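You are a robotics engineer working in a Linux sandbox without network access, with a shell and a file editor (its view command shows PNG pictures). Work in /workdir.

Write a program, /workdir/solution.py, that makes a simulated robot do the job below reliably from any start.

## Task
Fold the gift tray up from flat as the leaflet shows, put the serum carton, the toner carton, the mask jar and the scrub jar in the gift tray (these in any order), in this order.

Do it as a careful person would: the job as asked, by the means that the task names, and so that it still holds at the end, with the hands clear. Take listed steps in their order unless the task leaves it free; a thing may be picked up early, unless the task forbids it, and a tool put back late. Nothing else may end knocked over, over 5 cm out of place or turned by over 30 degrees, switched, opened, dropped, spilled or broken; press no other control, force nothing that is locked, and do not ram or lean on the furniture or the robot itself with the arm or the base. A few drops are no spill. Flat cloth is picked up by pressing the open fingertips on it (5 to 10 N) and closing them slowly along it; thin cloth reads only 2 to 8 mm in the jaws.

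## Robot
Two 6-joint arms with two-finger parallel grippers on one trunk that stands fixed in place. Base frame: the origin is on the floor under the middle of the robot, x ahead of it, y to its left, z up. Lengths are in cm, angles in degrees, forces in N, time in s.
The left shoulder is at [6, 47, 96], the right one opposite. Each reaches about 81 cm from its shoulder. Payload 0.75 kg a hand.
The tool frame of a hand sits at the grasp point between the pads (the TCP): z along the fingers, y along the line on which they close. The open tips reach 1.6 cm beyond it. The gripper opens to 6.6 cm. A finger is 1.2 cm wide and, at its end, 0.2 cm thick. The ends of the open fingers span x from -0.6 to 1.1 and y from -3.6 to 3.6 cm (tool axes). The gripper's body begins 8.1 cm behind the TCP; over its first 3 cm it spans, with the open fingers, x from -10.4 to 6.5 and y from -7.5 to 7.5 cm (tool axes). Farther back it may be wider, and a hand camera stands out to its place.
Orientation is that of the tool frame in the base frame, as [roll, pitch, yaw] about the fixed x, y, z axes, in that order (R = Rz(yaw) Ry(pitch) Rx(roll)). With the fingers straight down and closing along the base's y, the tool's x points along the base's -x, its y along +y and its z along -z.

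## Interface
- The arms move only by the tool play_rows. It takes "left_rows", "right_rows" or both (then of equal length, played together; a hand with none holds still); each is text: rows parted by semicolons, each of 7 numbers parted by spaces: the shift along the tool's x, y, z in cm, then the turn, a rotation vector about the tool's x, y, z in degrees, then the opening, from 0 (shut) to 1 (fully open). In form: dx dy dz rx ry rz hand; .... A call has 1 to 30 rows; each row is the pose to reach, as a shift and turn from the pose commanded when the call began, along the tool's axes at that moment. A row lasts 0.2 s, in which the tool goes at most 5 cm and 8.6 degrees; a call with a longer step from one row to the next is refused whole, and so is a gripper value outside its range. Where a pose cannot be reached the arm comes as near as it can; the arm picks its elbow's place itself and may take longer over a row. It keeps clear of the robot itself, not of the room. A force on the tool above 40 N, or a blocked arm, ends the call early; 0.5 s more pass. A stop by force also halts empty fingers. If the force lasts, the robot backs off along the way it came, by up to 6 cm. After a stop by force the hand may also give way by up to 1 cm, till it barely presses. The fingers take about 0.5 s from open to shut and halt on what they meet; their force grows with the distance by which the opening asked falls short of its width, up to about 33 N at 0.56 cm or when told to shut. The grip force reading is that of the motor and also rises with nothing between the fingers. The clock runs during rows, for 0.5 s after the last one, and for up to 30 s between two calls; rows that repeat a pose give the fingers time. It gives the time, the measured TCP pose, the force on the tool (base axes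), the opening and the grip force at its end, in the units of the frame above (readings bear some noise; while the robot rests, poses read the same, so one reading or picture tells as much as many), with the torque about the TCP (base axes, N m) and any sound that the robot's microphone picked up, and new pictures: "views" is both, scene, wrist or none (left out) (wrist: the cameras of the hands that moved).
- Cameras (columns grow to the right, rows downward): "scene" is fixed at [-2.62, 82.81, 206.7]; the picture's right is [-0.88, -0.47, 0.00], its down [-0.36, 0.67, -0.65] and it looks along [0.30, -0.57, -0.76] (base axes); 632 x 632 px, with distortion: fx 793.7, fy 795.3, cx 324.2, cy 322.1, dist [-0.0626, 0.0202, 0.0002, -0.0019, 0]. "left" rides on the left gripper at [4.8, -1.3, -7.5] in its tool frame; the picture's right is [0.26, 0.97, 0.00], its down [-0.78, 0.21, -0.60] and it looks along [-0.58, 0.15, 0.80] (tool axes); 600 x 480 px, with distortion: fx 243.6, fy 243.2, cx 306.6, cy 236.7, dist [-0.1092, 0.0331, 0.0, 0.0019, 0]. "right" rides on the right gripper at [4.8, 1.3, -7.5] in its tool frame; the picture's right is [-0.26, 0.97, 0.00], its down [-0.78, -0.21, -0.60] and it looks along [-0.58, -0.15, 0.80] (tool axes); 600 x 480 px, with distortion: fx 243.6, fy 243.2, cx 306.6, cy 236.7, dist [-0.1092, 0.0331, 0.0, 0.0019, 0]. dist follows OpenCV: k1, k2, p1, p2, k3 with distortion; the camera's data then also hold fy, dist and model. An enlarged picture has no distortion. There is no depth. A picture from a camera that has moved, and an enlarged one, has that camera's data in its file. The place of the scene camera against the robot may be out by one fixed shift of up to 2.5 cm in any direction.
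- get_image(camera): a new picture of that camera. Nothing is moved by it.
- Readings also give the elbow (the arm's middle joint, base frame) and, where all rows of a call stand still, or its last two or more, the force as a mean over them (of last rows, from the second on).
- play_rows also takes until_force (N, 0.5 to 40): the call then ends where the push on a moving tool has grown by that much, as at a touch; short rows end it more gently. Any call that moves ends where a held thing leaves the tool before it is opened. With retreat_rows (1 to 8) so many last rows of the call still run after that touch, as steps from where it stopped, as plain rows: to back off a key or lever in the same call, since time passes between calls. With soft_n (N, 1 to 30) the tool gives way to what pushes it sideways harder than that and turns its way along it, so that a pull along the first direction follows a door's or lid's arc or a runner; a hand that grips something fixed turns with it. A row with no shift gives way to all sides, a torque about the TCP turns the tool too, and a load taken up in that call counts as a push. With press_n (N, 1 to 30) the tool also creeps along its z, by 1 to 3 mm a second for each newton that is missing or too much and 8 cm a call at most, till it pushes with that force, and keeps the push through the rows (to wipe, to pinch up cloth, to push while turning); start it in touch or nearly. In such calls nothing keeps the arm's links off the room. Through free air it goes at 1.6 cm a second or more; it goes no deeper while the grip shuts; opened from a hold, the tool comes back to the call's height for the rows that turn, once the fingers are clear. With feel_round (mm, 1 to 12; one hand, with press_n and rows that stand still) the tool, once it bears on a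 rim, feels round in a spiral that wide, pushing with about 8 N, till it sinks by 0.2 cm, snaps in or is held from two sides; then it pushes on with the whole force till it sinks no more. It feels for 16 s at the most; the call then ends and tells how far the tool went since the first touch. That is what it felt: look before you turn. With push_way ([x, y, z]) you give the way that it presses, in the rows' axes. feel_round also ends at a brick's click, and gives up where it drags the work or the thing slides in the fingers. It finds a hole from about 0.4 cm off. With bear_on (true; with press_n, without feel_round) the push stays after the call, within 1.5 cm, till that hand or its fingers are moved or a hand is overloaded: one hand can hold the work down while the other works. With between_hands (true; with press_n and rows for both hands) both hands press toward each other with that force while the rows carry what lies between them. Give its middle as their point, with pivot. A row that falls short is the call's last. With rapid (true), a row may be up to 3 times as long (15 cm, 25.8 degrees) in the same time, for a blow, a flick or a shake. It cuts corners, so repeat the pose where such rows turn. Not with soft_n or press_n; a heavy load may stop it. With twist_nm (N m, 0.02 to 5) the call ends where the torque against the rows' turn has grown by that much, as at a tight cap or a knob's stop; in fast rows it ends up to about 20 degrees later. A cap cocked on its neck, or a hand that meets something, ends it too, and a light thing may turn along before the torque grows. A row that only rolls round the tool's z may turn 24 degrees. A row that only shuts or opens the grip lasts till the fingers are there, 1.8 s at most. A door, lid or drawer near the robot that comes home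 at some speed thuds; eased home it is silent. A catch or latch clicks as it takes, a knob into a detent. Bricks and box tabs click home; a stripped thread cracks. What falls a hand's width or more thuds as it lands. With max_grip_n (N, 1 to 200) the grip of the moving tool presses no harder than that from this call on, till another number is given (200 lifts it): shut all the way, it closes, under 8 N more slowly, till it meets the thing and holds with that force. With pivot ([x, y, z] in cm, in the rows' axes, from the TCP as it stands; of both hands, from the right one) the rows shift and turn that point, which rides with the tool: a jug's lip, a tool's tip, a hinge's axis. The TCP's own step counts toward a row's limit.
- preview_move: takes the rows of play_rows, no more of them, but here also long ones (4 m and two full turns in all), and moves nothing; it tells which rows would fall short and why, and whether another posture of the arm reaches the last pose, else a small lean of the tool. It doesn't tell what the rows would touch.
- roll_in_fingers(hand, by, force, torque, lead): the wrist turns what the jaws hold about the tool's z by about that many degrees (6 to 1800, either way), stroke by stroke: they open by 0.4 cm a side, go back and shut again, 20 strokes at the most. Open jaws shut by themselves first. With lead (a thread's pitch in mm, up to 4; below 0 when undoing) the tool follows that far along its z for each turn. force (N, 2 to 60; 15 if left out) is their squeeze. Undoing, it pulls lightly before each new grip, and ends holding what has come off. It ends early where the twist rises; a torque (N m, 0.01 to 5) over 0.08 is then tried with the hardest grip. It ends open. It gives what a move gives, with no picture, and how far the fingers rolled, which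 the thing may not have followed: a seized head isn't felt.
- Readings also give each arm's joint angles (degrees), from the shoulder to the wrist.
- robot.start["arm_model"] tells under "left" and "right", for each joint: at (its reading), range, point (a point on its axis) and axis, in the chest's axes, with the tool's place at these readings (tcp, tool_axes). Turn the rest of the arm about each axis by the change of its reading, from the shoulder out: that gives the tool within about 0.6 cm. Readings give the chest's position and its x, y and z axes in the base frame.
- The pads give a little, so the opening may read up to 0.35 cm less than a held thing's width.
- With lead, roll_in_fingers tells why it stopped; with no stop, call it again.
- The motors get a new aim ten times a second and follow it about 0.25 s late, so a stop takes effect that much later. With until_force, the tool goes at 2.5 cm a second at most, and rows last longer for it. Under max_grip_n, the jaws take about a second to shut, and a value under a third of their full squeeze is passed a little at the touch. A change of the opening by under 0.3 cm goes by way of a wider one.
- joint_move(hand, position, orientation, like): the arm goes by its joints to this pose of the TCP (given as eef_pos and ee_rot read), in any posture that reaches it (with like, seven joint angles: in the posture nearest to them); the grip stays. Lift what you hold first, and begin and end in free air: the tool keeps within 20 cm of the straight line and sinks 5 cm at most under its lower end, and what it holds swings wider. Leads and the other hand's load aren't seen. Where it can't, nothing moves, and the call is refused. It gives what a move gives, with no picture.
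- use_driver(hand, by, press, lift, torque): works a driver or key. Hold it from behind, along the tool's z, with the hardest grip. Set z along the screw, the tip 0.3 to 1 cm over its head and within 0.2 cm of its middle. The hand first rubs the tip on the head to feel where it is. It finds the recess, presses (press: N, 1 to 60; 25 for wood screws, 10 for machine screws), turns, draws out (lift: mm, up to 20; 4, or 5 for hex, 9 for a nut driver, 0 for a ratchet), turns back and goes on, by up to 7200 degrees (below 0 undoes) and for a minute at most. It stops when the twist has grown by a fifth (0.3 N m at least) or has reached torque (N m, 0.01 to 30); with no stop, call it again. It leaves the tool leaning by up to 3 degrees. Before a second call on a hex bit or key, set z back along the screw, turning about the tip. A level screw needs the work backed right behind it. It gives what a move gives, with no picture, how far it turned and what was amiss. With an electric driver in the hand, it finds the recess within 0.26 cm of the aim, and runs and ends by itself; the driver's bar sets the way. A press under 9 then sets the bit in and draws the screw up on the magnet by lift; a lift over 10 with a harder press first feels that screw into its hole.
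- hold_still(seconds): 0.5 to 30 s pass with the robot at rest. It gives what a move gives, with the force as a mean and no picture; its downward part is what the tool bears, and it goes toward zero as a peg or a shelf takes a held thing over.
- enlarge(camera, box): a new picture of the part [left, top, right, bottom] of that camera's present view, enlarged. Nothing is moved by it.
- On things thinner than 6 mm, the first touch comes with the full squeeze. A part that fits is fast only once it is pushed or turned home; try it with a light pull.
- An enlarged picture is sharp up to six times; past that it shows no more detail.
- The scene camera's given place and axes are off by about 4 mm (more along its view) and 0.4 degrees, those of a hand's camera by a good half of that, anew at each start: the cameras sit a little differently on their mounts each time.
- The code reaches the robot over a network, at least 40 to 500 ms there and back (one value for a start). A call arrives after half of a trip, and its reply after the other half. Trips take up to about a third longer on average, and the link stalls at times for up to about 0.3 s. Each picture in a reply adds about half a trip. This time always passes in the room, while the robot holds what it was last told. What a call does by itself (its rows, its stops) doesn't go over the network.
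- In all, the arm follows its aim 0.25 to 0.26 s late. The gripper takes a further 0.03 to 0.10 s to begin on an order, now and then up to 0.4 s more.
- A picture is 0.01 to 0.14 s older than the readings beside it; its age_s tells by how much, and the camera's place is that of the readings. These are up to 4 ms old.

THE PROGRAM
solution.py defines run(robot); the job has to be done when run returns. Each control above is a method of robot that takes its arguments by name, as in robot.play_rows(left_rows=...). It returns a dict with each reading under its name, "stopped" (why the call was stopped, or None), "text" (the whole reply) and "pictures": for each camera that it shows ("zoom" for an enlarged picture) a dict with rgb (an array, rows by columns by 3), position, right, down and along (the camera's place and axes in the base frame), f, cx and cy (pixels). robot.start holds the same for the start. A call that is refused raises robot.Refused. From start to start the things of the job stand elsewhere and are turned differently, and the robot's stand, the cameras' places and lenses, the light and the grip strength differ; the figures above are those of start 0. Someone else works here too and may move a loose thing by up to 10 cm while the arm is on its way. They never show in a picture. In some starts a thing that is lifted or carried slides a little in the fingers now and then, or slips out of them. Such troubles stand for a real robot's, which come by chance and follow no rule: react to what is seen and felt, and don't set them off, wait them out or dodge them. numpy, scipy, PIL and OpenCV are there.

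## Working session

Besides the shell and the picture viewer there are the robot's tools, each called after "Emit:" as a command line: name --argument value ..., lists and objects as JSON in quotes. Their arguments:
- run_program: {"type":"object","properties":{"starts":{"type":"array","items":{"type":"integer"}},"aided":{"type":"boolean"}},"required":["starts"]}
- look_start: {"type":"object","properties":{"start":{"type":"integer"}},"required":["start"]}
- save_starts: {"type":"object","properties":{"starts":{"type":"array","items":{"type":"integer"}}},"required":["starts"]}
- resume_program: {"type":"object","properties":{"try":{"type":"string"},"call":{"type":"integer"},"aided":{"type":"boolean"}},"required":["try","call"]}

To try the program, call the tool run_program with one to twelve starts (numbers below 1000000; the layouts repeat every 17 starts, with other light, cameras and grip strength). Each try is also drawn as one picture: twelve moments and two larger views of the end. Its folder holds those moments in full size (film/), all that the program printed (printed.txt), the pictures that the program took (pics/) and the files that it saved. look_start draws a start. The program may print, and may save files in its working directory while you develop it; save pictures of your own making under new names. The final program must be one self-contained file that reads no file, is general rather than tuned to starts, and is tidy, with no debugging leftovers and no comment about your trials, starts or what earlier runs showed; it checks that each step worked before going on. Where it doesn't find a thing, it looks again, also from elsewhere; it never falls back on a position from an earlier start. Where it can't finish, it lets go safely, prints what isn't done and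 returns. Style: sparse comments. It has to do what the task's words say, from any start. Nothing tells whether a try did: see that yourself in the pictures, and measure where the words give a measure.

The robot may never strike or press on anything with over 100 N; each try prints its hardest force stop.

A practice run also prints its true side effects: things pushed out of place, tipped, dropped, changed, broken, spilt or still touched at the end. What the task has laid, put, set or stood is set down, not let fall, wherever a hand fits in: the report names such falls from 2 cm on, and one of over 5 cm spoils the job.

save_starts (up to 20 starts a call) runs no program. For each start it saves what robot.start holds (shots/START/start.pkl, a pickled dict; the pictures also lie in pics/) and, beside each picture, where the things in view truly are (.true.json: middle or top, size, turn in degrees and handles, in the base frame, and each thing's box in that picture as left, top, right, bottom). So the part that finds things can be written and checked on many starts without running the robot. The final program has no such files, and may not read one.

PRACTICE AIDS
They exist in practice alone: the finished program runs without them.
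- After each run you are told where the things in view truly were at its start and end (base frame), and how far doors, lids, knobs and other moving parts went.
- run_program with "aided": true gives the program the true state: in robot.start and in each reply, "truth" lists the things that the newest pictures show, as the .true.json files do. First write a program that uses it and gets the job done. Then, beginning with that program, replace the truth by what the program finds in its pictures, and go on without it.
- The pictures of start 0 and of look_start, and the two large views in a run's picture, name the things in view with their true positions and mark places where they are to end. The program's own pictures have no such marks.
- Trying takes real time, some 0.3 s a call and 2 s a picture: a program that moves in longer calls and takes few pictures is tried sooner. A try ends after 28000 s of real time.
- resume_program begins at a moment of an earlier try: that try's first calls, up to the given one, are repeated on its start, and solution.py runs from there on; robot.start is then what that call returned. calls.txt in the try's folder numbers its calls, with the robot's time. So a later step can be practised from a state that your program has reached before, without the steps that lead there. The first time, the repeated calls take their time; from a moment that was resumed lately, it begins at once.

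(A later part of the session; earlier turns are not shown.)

```bash
cd /workdir; ls; cat mk3; wc -l src/*; cat src/a_kin.py
```

```text
dev
kk
lg
mk
mk2
mk3
mkres
mont
pics
pr
runs
seg
shots
solution.py
src
start0
#!/bin/bash
cd /workdir; cat src/a_kin.py src/b_model.py src/c_fold.py src/d_pack.py src/e_see.py src/f_job.py "$@" > solution.py; python3 -m pyflakes solution.py 2>/dev/null | grep -v redefin; python3 -c "import ast;ast.parse(open('solution.py').read())"
  288 src/a_kin.py
  132 src/b_model.py
  398 src/c_fold.py
  174 src/d_pack.py
  393 src/e_see.py
  115 src/f_job.py
 1500 total
"""Folds the gift tray up from its flat blank and packs the two cartons and the two jars into it."""
import re
from collections import Counter
from functools import partial
from itertools import islice

import cv2
import numpy as np
from scipy.spatial import cKDTree
from scipy.spatial.transform import Rotation as Rot

LEFT, RIGHT, SCENE = 1, -1, 0
FRONT, BACK = -1, 1
SIDES = {LEFT: 'left', RIGHT: 'right'}
JOINTS = [0, 1, 3, 4, 5, 6]
STIFFNESS = np.array([70, 265, 227, 10, 37, 10.0])  # N m per radian
OPEN = 6.6
DOWN = np.diag([-1.0, 1.0, -1.0])
UP = np.array([0, 0, 1.0])


class Trouble(Exception):
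    """A move could not be made as planned; the step may be tried again."""


class GiveUp(Exception):
    """The job cannot be finished."""


def sin(degrees):
    return np.sin(np.radians(degrees))


def cos(degrees):
    return np.cos(np.radians(degrees))


def turn(axis, degrees):
    x, y, z = axis
    K = np.array([[0, -z, y], [z, 0, -x], [-y, x, 0]])
    return np.eye(3) + sin(degrees) * K + (1 - cos(degrees)) * K @ K


def Rx(degrees):
    return turn((1, 0, 0), degrees)


def Ry(degrees):
    return turn((0, 1, 0), degrees)


def Rz(degrees):
    return turn((0, 0, 1), degrees)


def rotvec(R):
    return np.degrees(cv2.Rodrigues(R)[0].ravel())


def rotation(vector):
    return cv2.Rodrigues(np.radians(np.asarray(vector, float)))[0]


def grid(*ranges):
    return np.stack(np.meshgrid(*ranges), axis=-1).reshape(-1, len(ranges))


# ---------------------------------------------------------------- arms

class Arm:
    def __init__(self, model, chest):
        self.at = np.array(model['at'])[JOINTS]
        self.range = np.array(model['range'])[JOINTS]
        self.axis = np.array(model['axis'])[JOINTS]
        self.axis /= np.linalg.norm(self.axis, axis=1)[:, None]
        self.point = np.array(model['point'])[JOINTS] + chest
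        self.tcp = np.array(model['tcp']) + chest
        self.tool = Rot.from_matrix(np.array(model['tool_axes']).T).as_matrix()

    def chain(self, q):
        R, t, axes, points = np.eye(3), np.zeros(3), [], []
        for axis, point, change in zip(self.axis, self.point, q - self.at):
            axis, point = R @ axis, R @ point + t
            axes.append(axis)
            points.append(point)
            Q = rotation(axis * change)
            R, t = Q @ R, Q @ (t - point) + point
        return R @ self.tcp + t, R @ self.tool, np.array(axes), np.array(points)

    def pose(self, q):
        return self.chain(q)[:2]

    def spans(self, way):
        """Whether the wrist is within reach and the hand clear of the robot's stand."""
        return np.linalg.norm(way.p - 20 * way.R[:, 2] - self.point[1]) < 59.3 and min(way.p[0], way.p[0] - 15 * way.R[0, 2]) > 24

    def solve(self, p, R, q):
        """Joint angles for a pose, near q; None where they are out of range or the wrist is nearly straight."""
        for _ in range(40):
            x, M, axes, points = self.chain(q)
            error = np.r_[p - x, 20 * np.radians(rotvec(R @ M.T))]
            if np.abs(error).max() < 0.003:
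                inside = (q > self.range[:, 0] + 2).all() and (q < self.range[:, 1] - 2).all()
                return q if inside and q[4] > 8 else None
            J = np.vstack([np.cross(axes, x - points).T, 20 * axes.T])
            step = np.degrees(np.linalg.solve(J.T @ J + 0.05 * np.eye(6), J.T @ error))
            q = q + step * min(1, 25 / np.abs(step).max())
        return None

    def aim(self, q, way, wrench):
        """The pose to command so that the soft joints, moving this way under this load, come to q."""
        x, _, axes, points = self.chain(q)
        lever = np.einsum('ij,ij->i', np.cross(x - points, -UP), axes) / 50
        load = 0.35 * lever[1] + 0.65 * np.cross(points[4] - points[1], -UP) @ axes[1] / 50
        sag = np.array([0, 0.1 - 1.28 * load, -0.5, 0.04 - 1.2 * lever[3], -1.2 * lever[4], 0])
        friction = np.array([0.22, 0.75 * load, 0.42, 0.12, 0.1, 0.22])
        torque = (np.cross(axes, x - points) @ wrench[:3] + axes @ wrench[3:]) / 100
        return self.pose(q + sag + friction * way + np.degrees(torque / STIFFNESS))


class Way:
    """A waypoint: the TCP's pose, the opening in cm, and a push to exert at a point beside the TCP."""

    def __init__(self, p, R, gap, push=(0, 0, 0), lever=(0, 0, 0), rows=1):
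        self.p, self.R, self.gap, self.rows = np.array(p, float), R, gap, rows
        self.wrench = np.r_[push, np.cross(lever, push)]


def tip_offset(R, finger, gap):
    """From the TCP to the lowest corner of a fingertip; finger is its side on the tool's y."""
    return R @ [0.25, finger * gap / 2, 1.6] - UP * (0.7 * abs(R[2, 0]) + 0.1 * abs(R[2, 1]))


def tip(point, R, gap=0, finger=0, push=(0, 0, 0), rows=1):
    offset = tip_offset(R, finger, gap)
    return Way(point - offset, R, gap, push, offset, rows)


BODY = np.vstack([np.reshape(np.meshgrid(*[np.linspace(a, b, int((b - a) / 1.8) + 2) for a, b in zip(low, high)]), (3, -1)).T
                  for low, high in (((-3, -7.5, -11), (3, 7.5, -8.1)), ((-10.6, -2.7, -15), (-3, 2.7, -8.1)),
                                    ((3, -2.2, -10), (6.6, 2.2, -6.6)), ((-3.5, -3.5, -22), (3.5, 3.5, -11)))])
FINGER = np.array([(x, y, 1.6 - back) for back in np.arange(0, 9.8, 0.8)
                   for x in (-0.6 - 0.3 * back, 0.25, 1.1 + 0.15 * back) for y in (0, 0.2 + 0.23 * back)])


def hand_points(p, R, gap):
    """Points on the surface of a hand: fingers, rail, cameras and motor."""
    finger = FINGER + [0, gap / 2, 0]
    return p + np.vstack([BODY, finger, finger * [1, -1, 1]]) @ R.T


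class Hand:
    def __init__(self, side, start):
        self.name = SIDES[side]
        self.arm = Arm(start['arm_model'][self.name], np.array(start['chest position']))
        self.offset, self.skew = np.zeros(3), np.eye(3)  # how the readings differ from the fingers' true pose
        self.clicks = 0
        self.read(start)
        self.gap = min(OPEN, self.width)
        self.rest()

    def read(self, reply):
        self.p = np.array(reply[self.name + '_eef_pos'], float)
        self.R = self.skew @ Rot.from_euler('xyz', reply[self.name + '_ee_rot'], degrees=True).as_matrix()
        self.q = np.array(reply[self.name + '_joint angles'])[JOINTS]
        self.force = np.array(reply[self.name + '_contact_force'], float)
        self.width = reply[self.name + '_width']

    def rest(self, command=None):
        self.goal, self.way, self.wrench = self.q, np.zeros(6), np.zeros(6)
        self.command = command or self.arm.aim(self.q, self.way, self.wrench)

    def pose(self, q):
        p, R = self.arm.pose(q)
        return p - self.offset, self.skew @ R

    def solve(self, p, R, near=None):
        q = self.arm.solve(p + self.offset, self.skew.T @ R, self.arm.at if near is None else near)
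        if q is None:
            raise Trouble(f'the {self.name} hand cannot reach {np.round(p, 1)}')
        return q

    def tip(self, finger=0):
        return self.p - self.offset + tip_offset(self.R, finger, self.width)

    def laden(self):
        return self.gap == 0 and self.width > 2.8

    def reaches(self, ways):
        q = self.arm.at
        for way in ways:
            q = self.arm.solve(way.p + self.offset, self.skew.T @ way.R, q)
            if q is None or q[4] < 13:
                return False
        return True

    def plan(self, ways, step):
        """Joint angles, opening and wrench for each row on straight lines through the waypoints."""
        p, R = self.pose(self.goal)
        q, gap, wrench, path = self.goal, self.gap, self.wrench, []
        for way in ways:
            shift, spin = way.p - p, rotvec(R.T @ way.R)
            rows = int(np.ceil(max(np.linalg.norm(shift) / step, np.linalg.norm(spin) / 7, way.rows,
                                   np.linalg.norm((way.wrench - wrench)[:3]) / 5)))
            for f in np.arange(1, rows + 1) / rows:
                q = self.solve(p + shift * f, R @ rotation(spin * f), q)
                path.append((q, gap + (way.gap - gap) * f, wrench + (way.wrench - wrench) * f))
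            p, R, gap, wrench = way.p, way.R, way.gap, way.wrench
        return path

    def commands(self, path):
        out = []
        for q, gap, self.wrench in path:
            self.way = np.clip(self.way + (q - self.goal) / 0.08, -1, 1)
            self.goal = q
            out.append((*self.arm.aim(q, self.way, self.wrench), gap))
        return out

    def spaced(self, commands):
        """The commands with more put between those that lie farther apart than a row may go."""
        (p0, R0), out = self.command, []
        for p, R, gap in commands:
            spin = rotvec(R0.T @ R)
            parts = int(max(np.linalg.norm(p - p0) / 4.8, np.linalg.norm(spin) / 8.3)) + 1
            out += [(p0 + (p - p0) * f, R0 @ rotation(spin * f), gap) for f in np.arange(1, parts + 1) / parts]
            p0, R0 = p, R
        return out

    def rows(self, commands):
        """The opening goes in twentieths, since a smaller change would make the jaws open wider first."""
        p0, R0 = self.command
        rows = [[*(R0.T @ (p - p0)), *rotvec(R0.T @ R), np.clip(round(20 * gap / OPEN) / 20, 0, 1)] for p, R, gap in commands]
        self.command, self.gap = commands[-1][:2], commands[-1][2]
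        return ';'.join(' '.join(f'{x:.3f}' for x in row) for row in rows)


class Rig:
    def __init__(self, robot):
        self.robot = robot
        self.hands = {side: Hand(side, robot.start) for side in SIDES}
        self.adrift = True  # whether the commanded poses are only roughly known

    def call(self, control, **arguments):
        try:
            reply = getattr(self.robot, control)(**arguments)
        except self.robot.Refused as refusal:
            raise Trouble(str(refusal))
        if 'left_eef_pos' in reply:
            for hand in self.hands.values():
                hand.read(reply)
        return reply

    def jump(self, side, way):
        hand = self.hands[side]
        q = hand.solve(way.p, way.R)
        p, R = hand.arm.pose(q)
        self.call('joint_move', hand=hand.name, position=p.tolist(), like=np.insert(q, 2, 0).tolist(),
                  orientation=Rot.from_matrix(R).as_euler('xyz', degrees=True).tolist())
        hand.rest((p, R))

    def move(self, ways, step=3.5, carrying=False, **options):
        """Moves the hands, given as {side: waypoints}, together."""
        paths = {self.hands[side]: self.hands[side].plan(some, step) for side, some in ways.items()}
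        commands = {hand: hand.commands(path) for hand, path in paths.items()}
        while any(commands.values()):
            commands = {hand: hand.spaced(some or [(*hand.command, hand.gap)]) for hand, some in commands.items()}
            count = min(30, max(map(len, commands.values())))
            rows = {hand.name + '_rows': hand.rows((some + some[-1:] * count)[:count]) for hand, some in commands.items()}
            reply = self.call('play_rows', **rows, **options)
            stopped = reply['stopped']
            for hand in paths:
                hand.clicks += ''.join(re.findall('heard:.*', reply['text'])).count('click')
            self.adrift |= bool(stopped) or 'out of reach' in reply['text']
            if stopped:
                row = re.search(r'row (\d+)', stopped)
                if carrying or not row or 'left the tool' not in stopped:
                    for hand in self.hands.values():
                        hand.rest()
                    raise Trouble(stopped)
                # Card that springs out of the jaws ends the call and takes the push off both hands.
                count = int(row[1])
                for hand in self.hands.values():
                    some = commands.get(hand, [(*hand.command, hand.gap)])
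                    commands[hand] = some + some[-1:] * max(0, count + 1 - len(some))
                    hand.command = hand.arm.aim(hand.q, np.zeros(6), np.zeros(6))
            commands = {hand: some[count:] for hand, some in commands.items()}
```

```bash
cd /workdir; cat src/b_model.py src/c_fold.py
```

```text
# ---------------------------------------------------------------- the things

HALF_WIDTH, HALF_LENGTH, WALL, CARD = 7.15, 12.55, 5.0, 0.3
BOARD = (36, 72, 0.8)
CARTON, JAR = (10, 3.5, 3.5), (4.3, 4.3, 4)
WALLS = [('wall', wall) for wall in (FRONT, BACK)]
EARS = [('ear', side, wall) for side in (RIGHT, LEFT) for wall in (FRONT, BACK)]
FLAPS = {side: [(part, side) for part in ('outer', 'top', 'inner')] for side in (RIGHT, LEFT)}
HINGES = WALLS + EARS + FLAPS[RIGHT] + FLAPS[LEFT]
CLOSED = (90, 88, 92)


def flap_shapes(side):
    """The shapes in which an end flap comes to rest, from closed to flat."""
    return [dict(zip(FLAPS[side], angles)) for angles in (CLOSED, (48, 48, 5), (52, 45, 72), (18, 0, 0), (0, 0, 0))]


def raised(wall):
    """A long wall as it stands after creasing, with its ears splayed out."""
    return {('wall', wall): 92, ('ear', LEFT, wall): -40, ('ear', RIGHT, wall): -40}


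def strip(length, near, far, start=0):
    return np.array([(start, -near), (length, -far), (length, far), (start, near)])


TAB = np.array([(4.82, 2.4), (5.12, 2.6), (5.12, 4.95), (4.82, 5.15)])
PANELS = {'base': strip(HALF_WIDTH, HALF_LENGTH, HALF_LENGTH, -HALF_WIDTH), 'wall': strip(WALL, 12.3, 12.3),
          'ear': np.array([(0, 0.27), (6.2, 0.27), (6.6, 0.7), (6.6, 3.22), (4.15, 4.52), (0, 4.78)]),
          'outer': strip(5.15, 7.23, 7.23), 'top': strip(0.63, 6.83, 6.83),
          'inner': np.vstack([(0, -6.82), (4.82, -6.55), TAB[::-1] * [1, -1], TAB, (4.82, 6.55), (0, 6.82)])}
SHAPES = [PANELS['base']] + [PANELS[hinge[0]] for hinge in HINGES]


class Tray:
    """The card: the place of its base on the board and the angle of each crease."""

    def __init__(self, origin, yaw, angle=None):
        self.origin, self.yaw, self.angle = np.array(origin, float), yaw, dict(angle or dict.fromkeys(HINGES, 0))
        self.axes = Rz(yaw)

    def vector(self):
        return np.array([*self.origin, self.yaw, *(self.angle[hinge] for hinge in HINGES)], float)

    @staticmethod
    def of(vector):
        return Tray(vector[:3], vector[3], zip(HINGES, vector[4:]))

    def bent(self, angle):
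        return Tray(self.origin, self.yaw, {**self.angle, **angle})

    def frames(self):
        """For each panel its origin, the direction away from its crease and the direction along it."""
        u, v, z = self.axes.T
        middle = self.origin + z * CARD / 2
        frames = {'base': (middle, u, v)}
        for wall in FRONT, BACK:
            a, foot = self.angle['wall', wall], middle + wall * HALF_WIDTH * u
            up, inward = wall * cos(a) * u + sin(a) * z, cos(a) * z - wall * sin(a) * u
            frames['wall', wall] = foot, up, v
            for side in SIDES:
                a = self.angle['ear', side, wall]
                frames['ear', side, wall] = foot + side * 12.3 * v, side * cos(a) * v + sin(a) * inward, up
        for side in SIDES:
            a, foot = 0, middle + side * HALF_LENGTH * v
            for hinge in FLAPS[side]:
                a += self.angle[hinge]
                frames[hinge] = foot, side * cos(a) * v + sin(a) * z, u
                foot = foot + PANELS[hinge[0]][1, 0] * frames[hinge][1]
        return np.array([frames[key] for key in ['base'] + HINGES])

    def place(self, panels, spots):
        """Spots on panels, given by their numbers, in the base frame."""
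        frames = self.frames()[panels]
        return frames[..., 0, :] + spots[:, :1] * frames[..., 1, :] + spots[:, 1:] * frames[..., 2, :]

    def closed(self, side):
        """An end wall stays upright only while its tabs hold it."""
        return self.angle['outer', side] > 78

    def settled(self):
        """The tray with its creases within what the card allows."""
        tray = self.bent({hinge: np.clip(self.angle[hinge], -50 if hinge in EARS else 0, 98) for hinge in HINGES})
        for side in filter(self.closed, SIDES):
            tray = tray.bent(dict(zip(FLAPS[side][1:], CLOSED[1:])))
        return tray

    def flap_edge(self, side):
        angles = np.cumsum([self.angle[hinge] for hinge in FLAPS[side]])
        lengths = np.array([5.15, 0.63, 4.82])
        return HALF_LENGTH + lengths @ cos(angles), CARD / 2 + lengths @ sin(angles)

    def holds(self, thing):
        if thing.centre is None or not (self.closed(LEFT) and self.closed(RIGHT)):
            return False
        return (abs((thing.outline() - self.origin) @ self.axes)[:, :2] < (HALF_WIDTH + 0.5, HALF_LENGTH)).all()

    def walls(self):
        boxes = [((sign * HALF_WIDTH, 0, 2.6), (0.4, 25, 5.2)) for sign in (-1, 1)]
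        boxes += [((0, sign * 12.2, 2.7), (14.4, 1, 5.4)) for sign in (-1, 1)]
        return [Thing('wall', size, self.origin + self.axes @ centre, self.yaw) for centre, size in boxes]


class Thing:
    """A box or an upright cylinder."""

    def __init__(self, name, size, centre=None, yaw=0):
        self.name, self.size, self.centre, self.yaw = name, np.array(size, float), centre, yaw
        self.round, self.seen, self.missed = 'jar' in name, False, []

    def moved(self, centre, yaw):
        return Thing(self.name, self.size, centre, yaw)

    def distance(self, points):
        local = np.abs((points - self.centre) @ Rz(self.yaw))
        if self.round:
            local = np.c_[np.hypot(local[:, 0], local[:, 1]), np.zeros(len(local)), local[:, 2]]
        beyond = local - self.size / 2
        return np.linalg.norm(np.maximum(beyond, 0), axis=1) + np.minimum(beyond.max(axis=1), 0)

    def rim(self):
        """Spots round its middle and their outward normals, in its own axes."""
        if self.round:
            normals = np.array([(cos(a), sin(a), 0) for a in range(0, 360, 15)])
            return normals * self.size / 2, normals
        spots = [(x, y, 0) for x in np.linspace(-0.85, 0.85, 8) for y in (-1, 1)] + [(x, y, 0) for x in (-1, 1) for y in (-0.5, -0.2, 0.2, 0.5)]
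        return spots * self.size / 2, np.trunc(spots)

    def outline(self):
        spots = self.rim()[0] if self.round else [(x, y, 0) for x in np.linspace(-1, 1, 7) for y in (-1, 1)] * self.size / 2
        return self.centre + spots @ Rz(self.yaw).T
# ---------------------------------------------------------------- folding

class Folder:
    """The folding moves. Places are in the tray's frame: u to the back, v to the left, z above the board."""

    def at(self, u, v, z):
        return self.tray.origin + self.tray.axes @ [u, v, z]

    def local(self, point):
        return self.tray.axes.T @ (point - self.tray.origin)

    def posture(self, side, lean, pitch=0, spin=90):
        """Leaning toward the hand's own side, pitched to the back; the jaws close along u (spin 90) or v (0)."""
        return self.tray.axes @ Rx(-side * lean) @ Ry(pitch) @ Rz(-side * spin) @ DOWN

    def tip(self, u, v, z, R, gap=0, finger=0, push=(0, 0, 0), rows=1):
        return tip(self.at(u, v, z), R, gap, finger, self.tray.axes @ push, rows)

    def go(self, side, ways, step=3.5, **options):
        self.rig.move({side: ways}, step, **options)

    def choose(self, side, make, options):
        """The first option whose waypoints the hand reaches clear of the goods, else the clearest it reaches."""
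        best, best_room = None, -np.inf
        for option in options:
            ways = make(*option)
            if self.rig.hands[side].reaches(ways):
                room = self.room(ways)
                if room > best_room:
                    best, best_room = option, room
                if room > 0.6:
                    break
        if best is None:
            raise Trouble(f'the {SIDES[side]} hand cannot reach its work')
        return best

    def touch(self, side, make, level, finger=0):
        """Lowers a fingertip along make(z, push) until it bears on something; returns the height found."""
        hand = self.rig.hands[side]
        for depth in np.arange(0.2, 2.3, 0.5):
            self.go(side, [make(level - depth, (0, 0, -3))], 0.7)
            if hand.force[2] > 7:
                break
        return self.local(hand.tip(finger))[2]

    def hold(self, side, u, v, lean, pitch=0, force=18, height=8, spin=90, aside=0):
        """Presses the card onto the board with shut fingers, which also tells how high they truly are."""
        def make(lean, pitch):
            R = self.posture(side, lean, pitch, spin)
            return [self.tip(u + aside, v, height, R), self.tip(u + aside, v, 2.5, R), self.tip(u, v, -1.6, R)]

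        ways = make(*self.choose(side, make, [(lean + a, pitch - b) for a, b in ((0, 0), (0, 10), (5, 20), (8, 30))]))
        hand, R = self.rig.hands[side], ways[0].R
        self.go(side, ways[:2])
        found = self.touch(side, lambda z, push: self.tip(u, v, z, R, push=push), CARD)
        hand.offset[2] = np.clip(hand.offset[2] + found - CARD, -1.2, 1.2)
        self.go(side, [self.tip(u, v, CARD + 0.3, R, push=(0, 0, -3)), self.tip(u, v, CARD - 0.1, R, push=(0, 0, -force), rows=2)])

    def let_go(self, side, height=8):
        hand = self.rig.hands[side]
        R = hand.pose(hand.goal)[1]
        u, v, z = self.local(hand.tip())
        self.go(side, [self.tip(u, v, z, R, hand.gap), self.tip(u, v, max(z, height), R, hand.gap)])

    def start_long_walls(self):
        """With the back wall held down, lifts the blank by its front edge, takes the front wall in the jaws
        and bends it as the base comes down, so that both long creases take a set."""
        holder = RIGHT if self.tray.origin[1] < 0 else LEFT
        side, v = -holder, np.clip(-self.tray.origin[1], -7, 7)
        self.hold(holder, HALF_WIDTH + 3.3, v + holder, 30, 0, spin=0, height=4)
        self.outcomes = [{('wall', FRONT): 42, ('wall', BACK): 20}]
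        hand, v, edge, reach = self.rig.hands[side], v + 3 * side, -HALF_WIDTH - WALL, HALF_WIDTH * 2 + WALL

        def finger(u, z, push=(0, 0, 0), slope=8):
            # Against the flat card the lowest corner of the fingertip leads, or it would ride over the edge.
            return self.tip(u, v, z, self.posture(side, 20, -slope, 122 if slope == 8 else 90), OPEN, -side, push)

        def arc(angle, force, below=0, slope=8):
            return finger(edge + reach * (1 - cos(angle)) + below * sin(slope), floor + reach * sin(angle) - below * cos(slope),
                          (force * cos(angle), 0, min(1.5, angle / 2 - 0.5) - force * sin(angle)), slope)

        def jaws(base, wall, gap, rows=1):
            u, z = HALF_WIDTH * (1 - 2 * cos(base)) - 2.2 * cos(wall), 0.15 + 2 * HALF_WIDTH * sin(base) + 2.2 * sin(wall)
            return self.tip(u, v, z, self.posture(side, 20, wall - 90), gap, rows=rows)

        if self.tray.angle['wall', FRONT] > 65:
            self.go(side, [self.tip(-HALF_WIDTH, v, 9, self.posture(side, 20), 4), jaws(0, 90, 4), jaws(0, 90, 0, 6)], 2)
            self.go(side, [jaws(base, 90 - base / 2.7, 0) for base in range(6, 55, 6)], 1)
        else:
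            for force in 6, 8, 7:
                self.go(side, [finger(edge - 1.4, 9), finger(edge - 1.4, 2)])
                floor = self.touch(side, lambda z, push: finger(edge - 1.4, z, push), 0, -side)
                self.go(side, [finger(u, floor - 0.1, (push, 0, -1.5)) for u, push in
                               ((edge - 1, 0), (edge + 0.2, force / 2), (edge + 0.2, force))], 0.7)
                edge = np.clip(self.local(hand.tip(-side))[0], edge - 0.4, edge + 1)
                self.go(side, [arc(a, force) for a in (0, 1, 2, 3, 4.5, 6, 8, 10)], 1)
                if hand.force[0] > -3.5:
                    continue
                self.go(side, [arc(a, force) for a in range(14, 39, 4)], 1.2)
                self.go(side, [arc(a, 3) for a in range(38, 20, -4)] + [finger(edge - 1.2, 4.5), finger(edge - 1, floor + 0.25, slope=15)], 1.6)
                self.go(side, [arc(9, 4, 2.8, 15)] + [arc(a, 4, 2.8, np.interp(a, [10, 40], [15, 20])) for a in range(14, 55, 4)], 0.9)
                self.go(side, [jaws(54, 70, 0, 6), jaws(54, 70, 0, 4)])
                if hand.width > 0.12:
                    break
            else:
                raise Trouble('the front edge of the blank does not come up')
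        self.go(side, [jaws(b, w, 0) for b, w in ((50, 80), (42, 92), (32, 104), (20, 115))], 1)
        self.go(side, [jaws(22, 90, 0), jaws(24, 72, 0), jaws(24, 72, 4, 4)], 1)
        self.go(side, [self.tip(-8.5, v, 14, self.posture(side, 20, -15), 4)])
        self.let_go(holder, 6)
        self.sprung = Counter({FRONT: 2, BACK: 2})

    def plow(self, side, wall, v, angle, lean, slope=15):
        """Carries the raised edge of a long wall up on the pad of the outer finger and pushes the wall over."""
        hand, finger = self.rig.hands[side], wall * side
        R = self.posture(side, lean, wall * slope)

        def way(u, z, push=(0, 0)):
            return self.tip(wall * u, v, z, R, OPEN, finger, (-wall * push[0], 0, push[1]))

        start = max(0.15, WALL * sin(angle) - 1.5)
        ways = []
        for a in np.arange(angle, 90 - slope, 6):
            below = min(1.5, WALL * sin(a) - start + 0.15, 0.8 + (a - angle) / 40 + start)
            z = 0.15 + WALL * sin(a) - below
            lift = 0 if a == angle else np.interp(a, [10, 50], [4, 0])
            ways.append(way(HALF_WIDTH + WALL * cos(a) - below * np.tan(np.radians(slope)), z, (np.interp(a, [12, 30], [7, 4]), lift)))
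        for a in range(85, 116, 10):
            ways.append(way(HALF_WIDTH + 3.6 * cos(a) + 0.15, 0.15 + 3.6 * sin(a), (4 * sin(a), 4 * cos(a))))
        return ways, [way(7.5, 3.8), way(11.8, 3.8), way(11.8, 7)]

    def crease(self, side, wall, v):
        """Presses a half raised long wall nearly flat onto the base, so that it stands upright when let go."""
        def make(lean, pitch):
            R = self.posture(side, lean, wall * pitch)

            def on(a, force, rows=1):
                return self.tip(wall * (HALF_WIDTH + 4.2 * cos(a) + 0.2 * sin(a)), v, 0.15 + 4.2 * sin(a) - 0.2 * cos(a), R,
                                push=(-wall * force * sin(a), 0, force * cos(a)), rows=rows)

            return ([self.tip(wall * 12.8, v, 7, R), self.tip(wall * 12.8, v, 2, R)] + [on(a, 4) for a in range(40, 141, 10)]
                    + [on(150, 12), on(157, 22), on(157, 22, 20)] + [on(a, 0) for a in (140, 120, 100, 80)] + [self.tip(wall * 9, v, 8, R)])

        ways = make(*self.choose(side, make, [(27, 12), (22, 12), (28, 5), (35, 0)]))
        self.go(side, ways[:2])
        self.go(side, ways[2:-5], 1)
        self.go(side, ways[-5:], 1.6)

    def lies_flat(self, wall):
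        """A low wall looks much the same at any angle, so it counts as raised for two tries after its crease was started."""
        return self.tray.angle['wall', wall] < 30 and self.sprung[wall] <= 0

    def fold_wall(self, wall):
        if self.lies_flat(wall):
            return self.start_long_walls()
        self.sprung[wall] -= 1
        angle = 15 if wall == BACK else max(15, self.tray.angle['wall', wall])
        self.outcomes = [raised(wall), {('wall', wall): 55}]
        side = wall * (RIGHT if self.tray.origin[1] < 0 else LEFT)
        edge = HALF_WIDTH + WALL * cos(angle)

        def make(v, lean):
            ways, back = self.plow(side, wall, v, angle, lean)
            down = [self.tip(wall * (edge + 1.7), v, z, ways[0].R, OPEN, wall * side) for z in (7, 2.5, 0.2)]
            return down + ways + back

        v, lean = self.choose(side, make, [(side * v, lean) for v in (6, 9, 3, 0, 11, -3) for lean in (20, 30)])
        ways = make(v, lean)
        self.hold(-side, -1.5 * wall, v - 8 * side, 30, -5 * wall)
        if angle < 38:
            self.go(side, ways[:2])
            self.go(side, ways[2:4], 0.8)
            self.go(side, ways[4:-3], 0.8)
            self.go(side, ways[-3:])
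        self.crease(side, wall, v)
        self.let_go(-side)

    def fold_ear(self, side, wall):
        """Sweeps an ear round its crease with the inner finger and pinches it against its wall."""
        def make(lean, pitch):
            R, slant = self.posture(side, lean, pitch), np.tan(np.radians(pitch))

            def sweep(u, v, gap, z=1.6, more=0):
                return self.tip(wall * u + slant * (z - 3), side * v, z, self.posture(side, lean + more, pitch), gap, -wall * side)

            def pinch(gap, rows):
                return self.tip(wall * HALF_WIDTH + slant * 1.8, side * 8, 1.8, R, gap, rows=rows)

            return [sweep(10.3, 9.5, 0, 7), sweep(10.3, 9.5, 0),
                    sweep(10.7, 13.5, 0), sweep(9.7, 15.5, 0), sweep(7.2, 16.3, 2), sweep(4.7, 15.5, 5),
                    sweep(3.2, 13.1, 6.2), sweep(3.1, 11, 6.1), sweep(3.6, 9, 5), sweep(4.4, 8, 3.8),
                    pinch(2.4, 1), pinch(2, 2), pinch(2, 1),
                    sweep(4.4, 8, 3.7), sweep(3.2, 7, 5, 2, 3), sweep(3, 5.5, 5.5, 4, 7), sweep(3.4, 7, 6, 7.5, 7), sweep(3.4, 12, 6, 10)]

        self.outcomes = [{('ear', side, wall): 90}]
        ways = make(*self.choose(side, make, [(20, 0), (25, -5), (30, -10), (35, -15), (35, -25)]))
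        self.go(side, ways[:1])
        self.hold(-side, wall * 6.1, -side * 7.7, 20, force=13, height=9, aside=-wall * 1.5)
        self.go(side, ways[1:2])
        self.go(side, ways[2:6], 1)
        self.go(side, ways[6:10], 1)
        self.go(side, ways[10:13], 1)
        self.go(side, ways[13:], 1.2)
        self.let_go(-side, 9)

    def end_way(self, side, v, z, lean, gap, finger, push=(0, 0), rows=1, pitch=0):
        """A fingertip over the tray's middle line, with the jaws closing along it; push is inward and upward."""
        return self.tip(0, side * v, z, self.posture(side, lean, pitch, 0), gap, finger * side, (0, -side * push[0], push[1]), rows)

    def start_flap(self, side):
        """Takes an ear in the jaws and tips the tray over that end, so that the board bends the flap."""
        def make(wall, lean):
            pivot = self.at(0, side * HALF_LENGTH, 0)
            grip = self.tip(wall * 4.3, side * 12.35, 1.8, self.posture(side, lean, 0, 0))

            def tipped(angle, force=5, rows=1):
                Q = self.tray.axes @ Rx(-side * angle) @ self.tray.axes.T
                return Way(pivot + Q @ (grip.p - pivot), Q @ grip.R, 0, -force * UP, rows=rows)

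            return ([Way(grip.p + z * UP, grip.R, 4) for z in (6, 0)] + [tipped(0, 0, 5)]
                    + [tipped(a) for a in np.linspace(4, 48 - lean, 12)] + [tipped(48 - lean, rows=5)]
                    + [tipped(a, 3) for a in np.linspace(48 - lean, 0, 10)] + [Way(grip.p, grip.R, 2, rows=4), Way(grip.p + 8 * UP, grip.R, 2)])

        ways = make(*self.choose(side, make, [(FRONT, 0), (BACK, 0), (FRONT, 5)]))
        self.rig.move({side: ways[:1], -side: [self.tip(0, -side * 28, 20, self.posture(-side, 15))]})
        self.go(side, ways[1:3], 2)
        self.go(side, ways[3:16])
        self.go(side, ways[16:-2])
        self.go(side, ways[-2:])

    def square_wall(self, side, wall):
        """Nudges a long wall upright."""
        def make(lean, pitch):
            R = self.posture(side, lean, wall * pitch)
            return [self.tip(wall * u, side * 8, z, R, push=(-wall * force, 0, 0)) for u, z, force in
                    ((10, 6.5, 0), (10, 4, 0), (7.4, 4, 2), (7.4, 4, 2), (10, 4, 0), (10, 6.5, 0))]

        ways = make(*self.choose(side, make, [(20, 15), (25, 8), (30, 0), (35, -10)]))
        self.go(side, ways[:2])
        self.go(side, ways[2:4], 0.7)
        self.go(side, ways[4:], 2)

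    def raise_flap(self, side):
        """Carries the flap's edge up on the pad of the outer finger and bends the flap over the ears."""
        def way(v, z, lean=30, push=(0, 0), rows=1):
            return self.end_way(side, v, z, lean, OPEN, 1, push, rows)

        def over(a, rows=1):
            # The fingertip draws away from the crease as it presses, or the next crease would give instead.
            r = 1.5 + a / 600
            return way(HALF_LENGTH - r * sin(a) + 0.15 * cos(a), 5.3 + r * cos(a) + 0.15 * sin(a), 30,
                       (6.5 * cos(a) + 1.3 * sin(a), 1.3 * cos(a) - 6.5 * sin(a)), rows)

        def on(a):
            r = np.interp(a, [0, 10, 25, 60], [reach, reach - 0.5, min(reach - 0.8, 8.6), 6.6])
            squeeze = np.interp(a, [0, 30, 50], [3, 2, 0])
            return way(HALF_LENGTH + r * cos(a) + 0.2 * sin(a), 0.15 + r * sin(a), 30,
                       (squeeze * cos(a) + 1.5 * sin(a), 1.5 * cos(a) - squeeze * sin(a)))

        v, z = self.tray.flap_edge(side)
        reach = v - z * np.tan(np.radians(30)) - HALF_LENGTH
        self.go(side, [way(max(v, 22) + 1.2, 12), way(max(v, 22) + 1.2, 2)])
        self.go(side, [way(max(v, 22) + 1.2, 0.1), way(HALF_LENGTH + reach, 0.1, 30, (3, 0))], 0.7)
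        self.go(side, [on(a) for a in range(3, 31, 3)], 0.6)
        self.go(side, [on(a) for a in range(35, 86, 5)], 0.8)
        self.go(side, [over(a) for a in range(0, 106, 15)] + [over(105, 6)], 0.4)
        self.go(side, [way(11, 6.3), way(12.5, 7.8), way(16, 8), way(20, 9), way(21, 12)], 1.2)

    def roll_over(self, side):
        """Turns the inner panel down between the jaws and works its two tabs into their slots."""
        def inner(v, z, lean, gap, push=(0, 0), rows=1):
            return self.end_way(side, v, z, lean, gap, -1, push, rows, pitch)

        def straddle(v, z, lean, push, rows=1, squeeze=0):
            gap = (12.7 - v) / cos(lean) if lean > 0 else (12.7 - v) * cos(lean) + (5.3 - z) * sin(lean)
            return inner(v, z, lean, max(0, gap - squeeze), push, rows)

        def outer(a, force):
            return self.end_way(side, HALF_LENGTH + 4 * cos(a) + 0.15, 0.15 + 4 * sin(a), 38, OPEN, 1, (force * sin(a), force * cos(a)))

        def backing(z, gap, force, rows=1):
            return self.end_way(side, 12.7, z, 42, gap, 1, (3, -force), rows)

        def height():
            return self.local(hand.tip(-side))[2]

        hand = self.rig.hands[side]
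        pitch, = self.choose(side, lambda pitch: [self.end_way(side, 8.5, z, -4, 3.6, -1, pitch=pitch) for z in (0.3, 9)],
                             [(0,), (-6,), (-12,), (-18,)])
        if self.tray.angle['top', side] + self.tray.angle['inner', side] < 80:
            start = max(self.tray.flap_edge(side)[0], HALF_LENGTH + WALL * cos(self.tray.angle['outer', side]), 16.2) + 1.8
            self.go(side, [inner(start, 13, 22, 3), inner(start, 5.8, 22, 3)])
            self.go(side, [inner(16, 6, 22, 5), inner(12.7, 6.9, 22, OPEN, (1, 0))], 1)
            self.go(side, [inner(11, 6.8, 22, OPEN, (1, -1)), inner(9.6, 6.3, 22, OPEN, (1, -1)), inner(8.8, 5.7, 22, OPEN, (1, -1))], 0.6)
        else:
            self.go(side, [self.end_way(side, v, z, 38, OPEN, 1) for v, z in ((20, 11), (20, 5), (18, 2.5))])
            self.go(side, [outer(a, 3) for a in range(35, 91, 11)], 0.6)
            # With the outer finger against the wall, the inner one presses the narrow top flat.
            self.go(side, [backing(4.7, OPEN, 0), backing(4.7, 1.3, 0, 6), backing(4.4, 1.3, 14, 4), backing(4.4, 1.3, 14, 3)], 0.6)
            self.go(side, [backing(4.4, 1.3, 0), backing(4.3, OPEN, 0, 5)])
        self.go(side, [straddle(8.7, 5.4, 22, (3, -3), 3), straddle(8.7, 4.5, 16, (3, -3)), straddle(8.9, 3.7, 8, (3, -3)),
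                       straddle(9.2, 2.8, 2, (3, -3)), straddle(9.7, 2.2, 0, (3, -3))], 0.4)
        miss = side * self.local(hand.tip(side))[1] - 12.85
        self.tray = Tray(self.at(0, side * np.clip(miss, -0.8, 0.8), 0), self.tray.yaw, self.tray.angle)
        for v, z in (10.05, 1.2), (10.05, 0.9), (9.75, 0.7):
            # Squeezed too high up, the tabs dig into the base; too far past its edge, the panel buckles upward.
            self.go(side, [straddle(v, height(), -2, (2, 0), 2), straddle(v, z, -2, (2, -3), 2)], 0.4)
            z = height()
            self.go(side, [straddle(v, z, -2, (2, 0), 2), straddle(10.3, z + 0.3, 4, (2, 0), 3), straddle(10.8, z + 0.35, 6, (1, 0), 2, 0.3),
                           straddle(11.3, z + 0.3, 4, (1, 0), 2, 0.4), straddle(11.8, z + 0.2, 0, (1, 0), 3, 0.7)], 0.4)
            if hand.width < 1.8:
                break
        for grip, force in (9, 15), (9, 17), (13, 20):
            if hand.width > 1.8 or hand.clicks >= 2:
                break
            self.go(side, [inner(11.75, height(), -1, 1, rows=3), inner(11.75, 1.7, 0, 1, rows=3)])
            self.go(side, [inner(12.25, 1.7, 0, 0, rows=7)], max_grip_n=grip)
            self.go(side, [inner(12.25, 0.5, 0, 0, (0, -force), 6)])
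        z = max(0.8, height())
        self.go(side, [inner(11.6, z, 0, max(1.3, hand.width), rows=3), inner(8.6, z + 0.2, 0, OPEN, rows=4), inner(8.6, 9, 0, OPEN)], max_grip_n=200)

    def seat_tabs(self, side):
        """Presses on the top of a closed end wall, which drives its tabs home."""
        def make(pitch, v=11.7):
            R = self.posture(side, -4, pitch)
            return [self.tip(0, side * v, z, R, push=(0, 0, -force)) for z, force in ((9, 0), (6.5, 0), (5.2, 3), (5.2, 15), (9, 0))]

        pitch, = self.choose(side, make, [(0,), (-8,), (-16,), (-24,)])
        for v in 11.7, 12.4, 11:
            ways = make(pitch, v)
            self.go(side, ways[:2])
            self.go(side, ways[2:4], 0.5)
            borne = self.local(self.rig.hands[side].tip())[2] > 4.7
            self.go(side, ways[4:])
            if borne:
                return self.seated.add(side)

    def pull(self, distance):
        """Draws the blank toward the robot, and square to it, by the back edges of its two flaps."""
        def way(side, u, z, push=0):
            return self.tip(u, side * 21, z, self.posture(side, 20, -12, 75), push=(0, 0, -push))

        self.rig.move({side: [way(side, 8.4, 8), way(side, 8.4, 2)] for side in SIDES})
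        floor = {side: self.touch(side, lambda z, push: way(side, 8.4, z, 3), 0) for side in SIDES}
        skew = 21 * sin(self.tray.yaw)
        self.rig.move({side: [way(side, 6.8, floor[side], 3), way(side, 6.8 - distance + side * skew, floor[side], 3)] for side in SIDES}, 0.8)
        self.rig.move({side: [way(side, 7.8 - distance + side * skew, z) for z in (0.5, 8)] for side in SIDES})
        self.tray = Tray(self.at(-distance, 0, 0), 0)
        self.calibrate()

    def drag(self, home):
        """Takes a long wall in the jaws and slides the tray back to where it is worked on."""
        side, Q = LEFT if self.tray.origin[1] > 0 else RIGHT, home.axes @ self.tray.axes.T

        def make(wall, lean):
            grip = self.tip(wall * HALF_WIDTH, 0, 2, self.posture(side, lean))
            there = home.origin + Q @ (grip.p - self.tray.origin)
            return [Way(grip.p + 7 * UP, grip.R, 4), Way(grip.p, grip.R, 4), Way(grip.p, grip.R, 0, rows=6),
                    Way(there, Q @ grip.R, 0, rows=6), Way(there, Q @ grip.R, 3, rows=4), Way(there + 7 * UP, Q @ grip.R, 3)]

        walls = (FRONT, BACK) if self.tray.origin[0] > home.origin[0] else (BACK, FRONT)
        ways = make(*self.choose(side, make, [(wall, lean) for wall in walls for lean in (10, 20, 30)]))
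        self.stand_by(-side)
        self.go(side, ways[:1])
        self.go(side, ways[1:], 1)
        self.tray = Tray(home.origin, home.yaw, self.tray.angle)

    def square_walls(self, side):
        """Leaves the other hand holding the tray down."""
        self.rig.move({-side: [self.tip(0, -side * 12, 13, self.posture(-side, 15, 0, 0))],
                       side: [self.tip(0, side * 14, 13, self.posture(side, 20))]})
        self.hold(-side, 0, -side * 5, 20, spin=0, height=9)
        for wall in FRONT, BACK:
            self.square_wall(side, wall)

    def fold_end(self, side):
        """Gives a flat end flap its first bend, or rolls a bent one over the ears and into its slots."""
        outer, top, _ = (self.tray.angle[hinge] for hinge in FLAPS[side])
        self.seated.discard(side)
        if not self.tray.closed(side):
            self.rig.hands[side].clicks = 0
        if outer < 6:
            if not self.tray.closed(-side):
                self.square_walls(side)
                self.let_go(-side, 9)
                self.let_go(side, 9)
                self.look()
            self.outcomes = flap_shapes(side)[3:]
            return self.start_flap(side)
        self.outcomes = flap_shapes(side)
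        self.square_walls(side)
        if outer + top < 65:
            self.raise_flap(side)
            self.peek(side)
            if self.tray.angle['outer', side] + self.tray.angle['top', side] < 65:
                raise Trouble(f'the {SIDES[side]} flap did not come up')
        self.roll_over(side)
        self.let_go(-side, 9)
```

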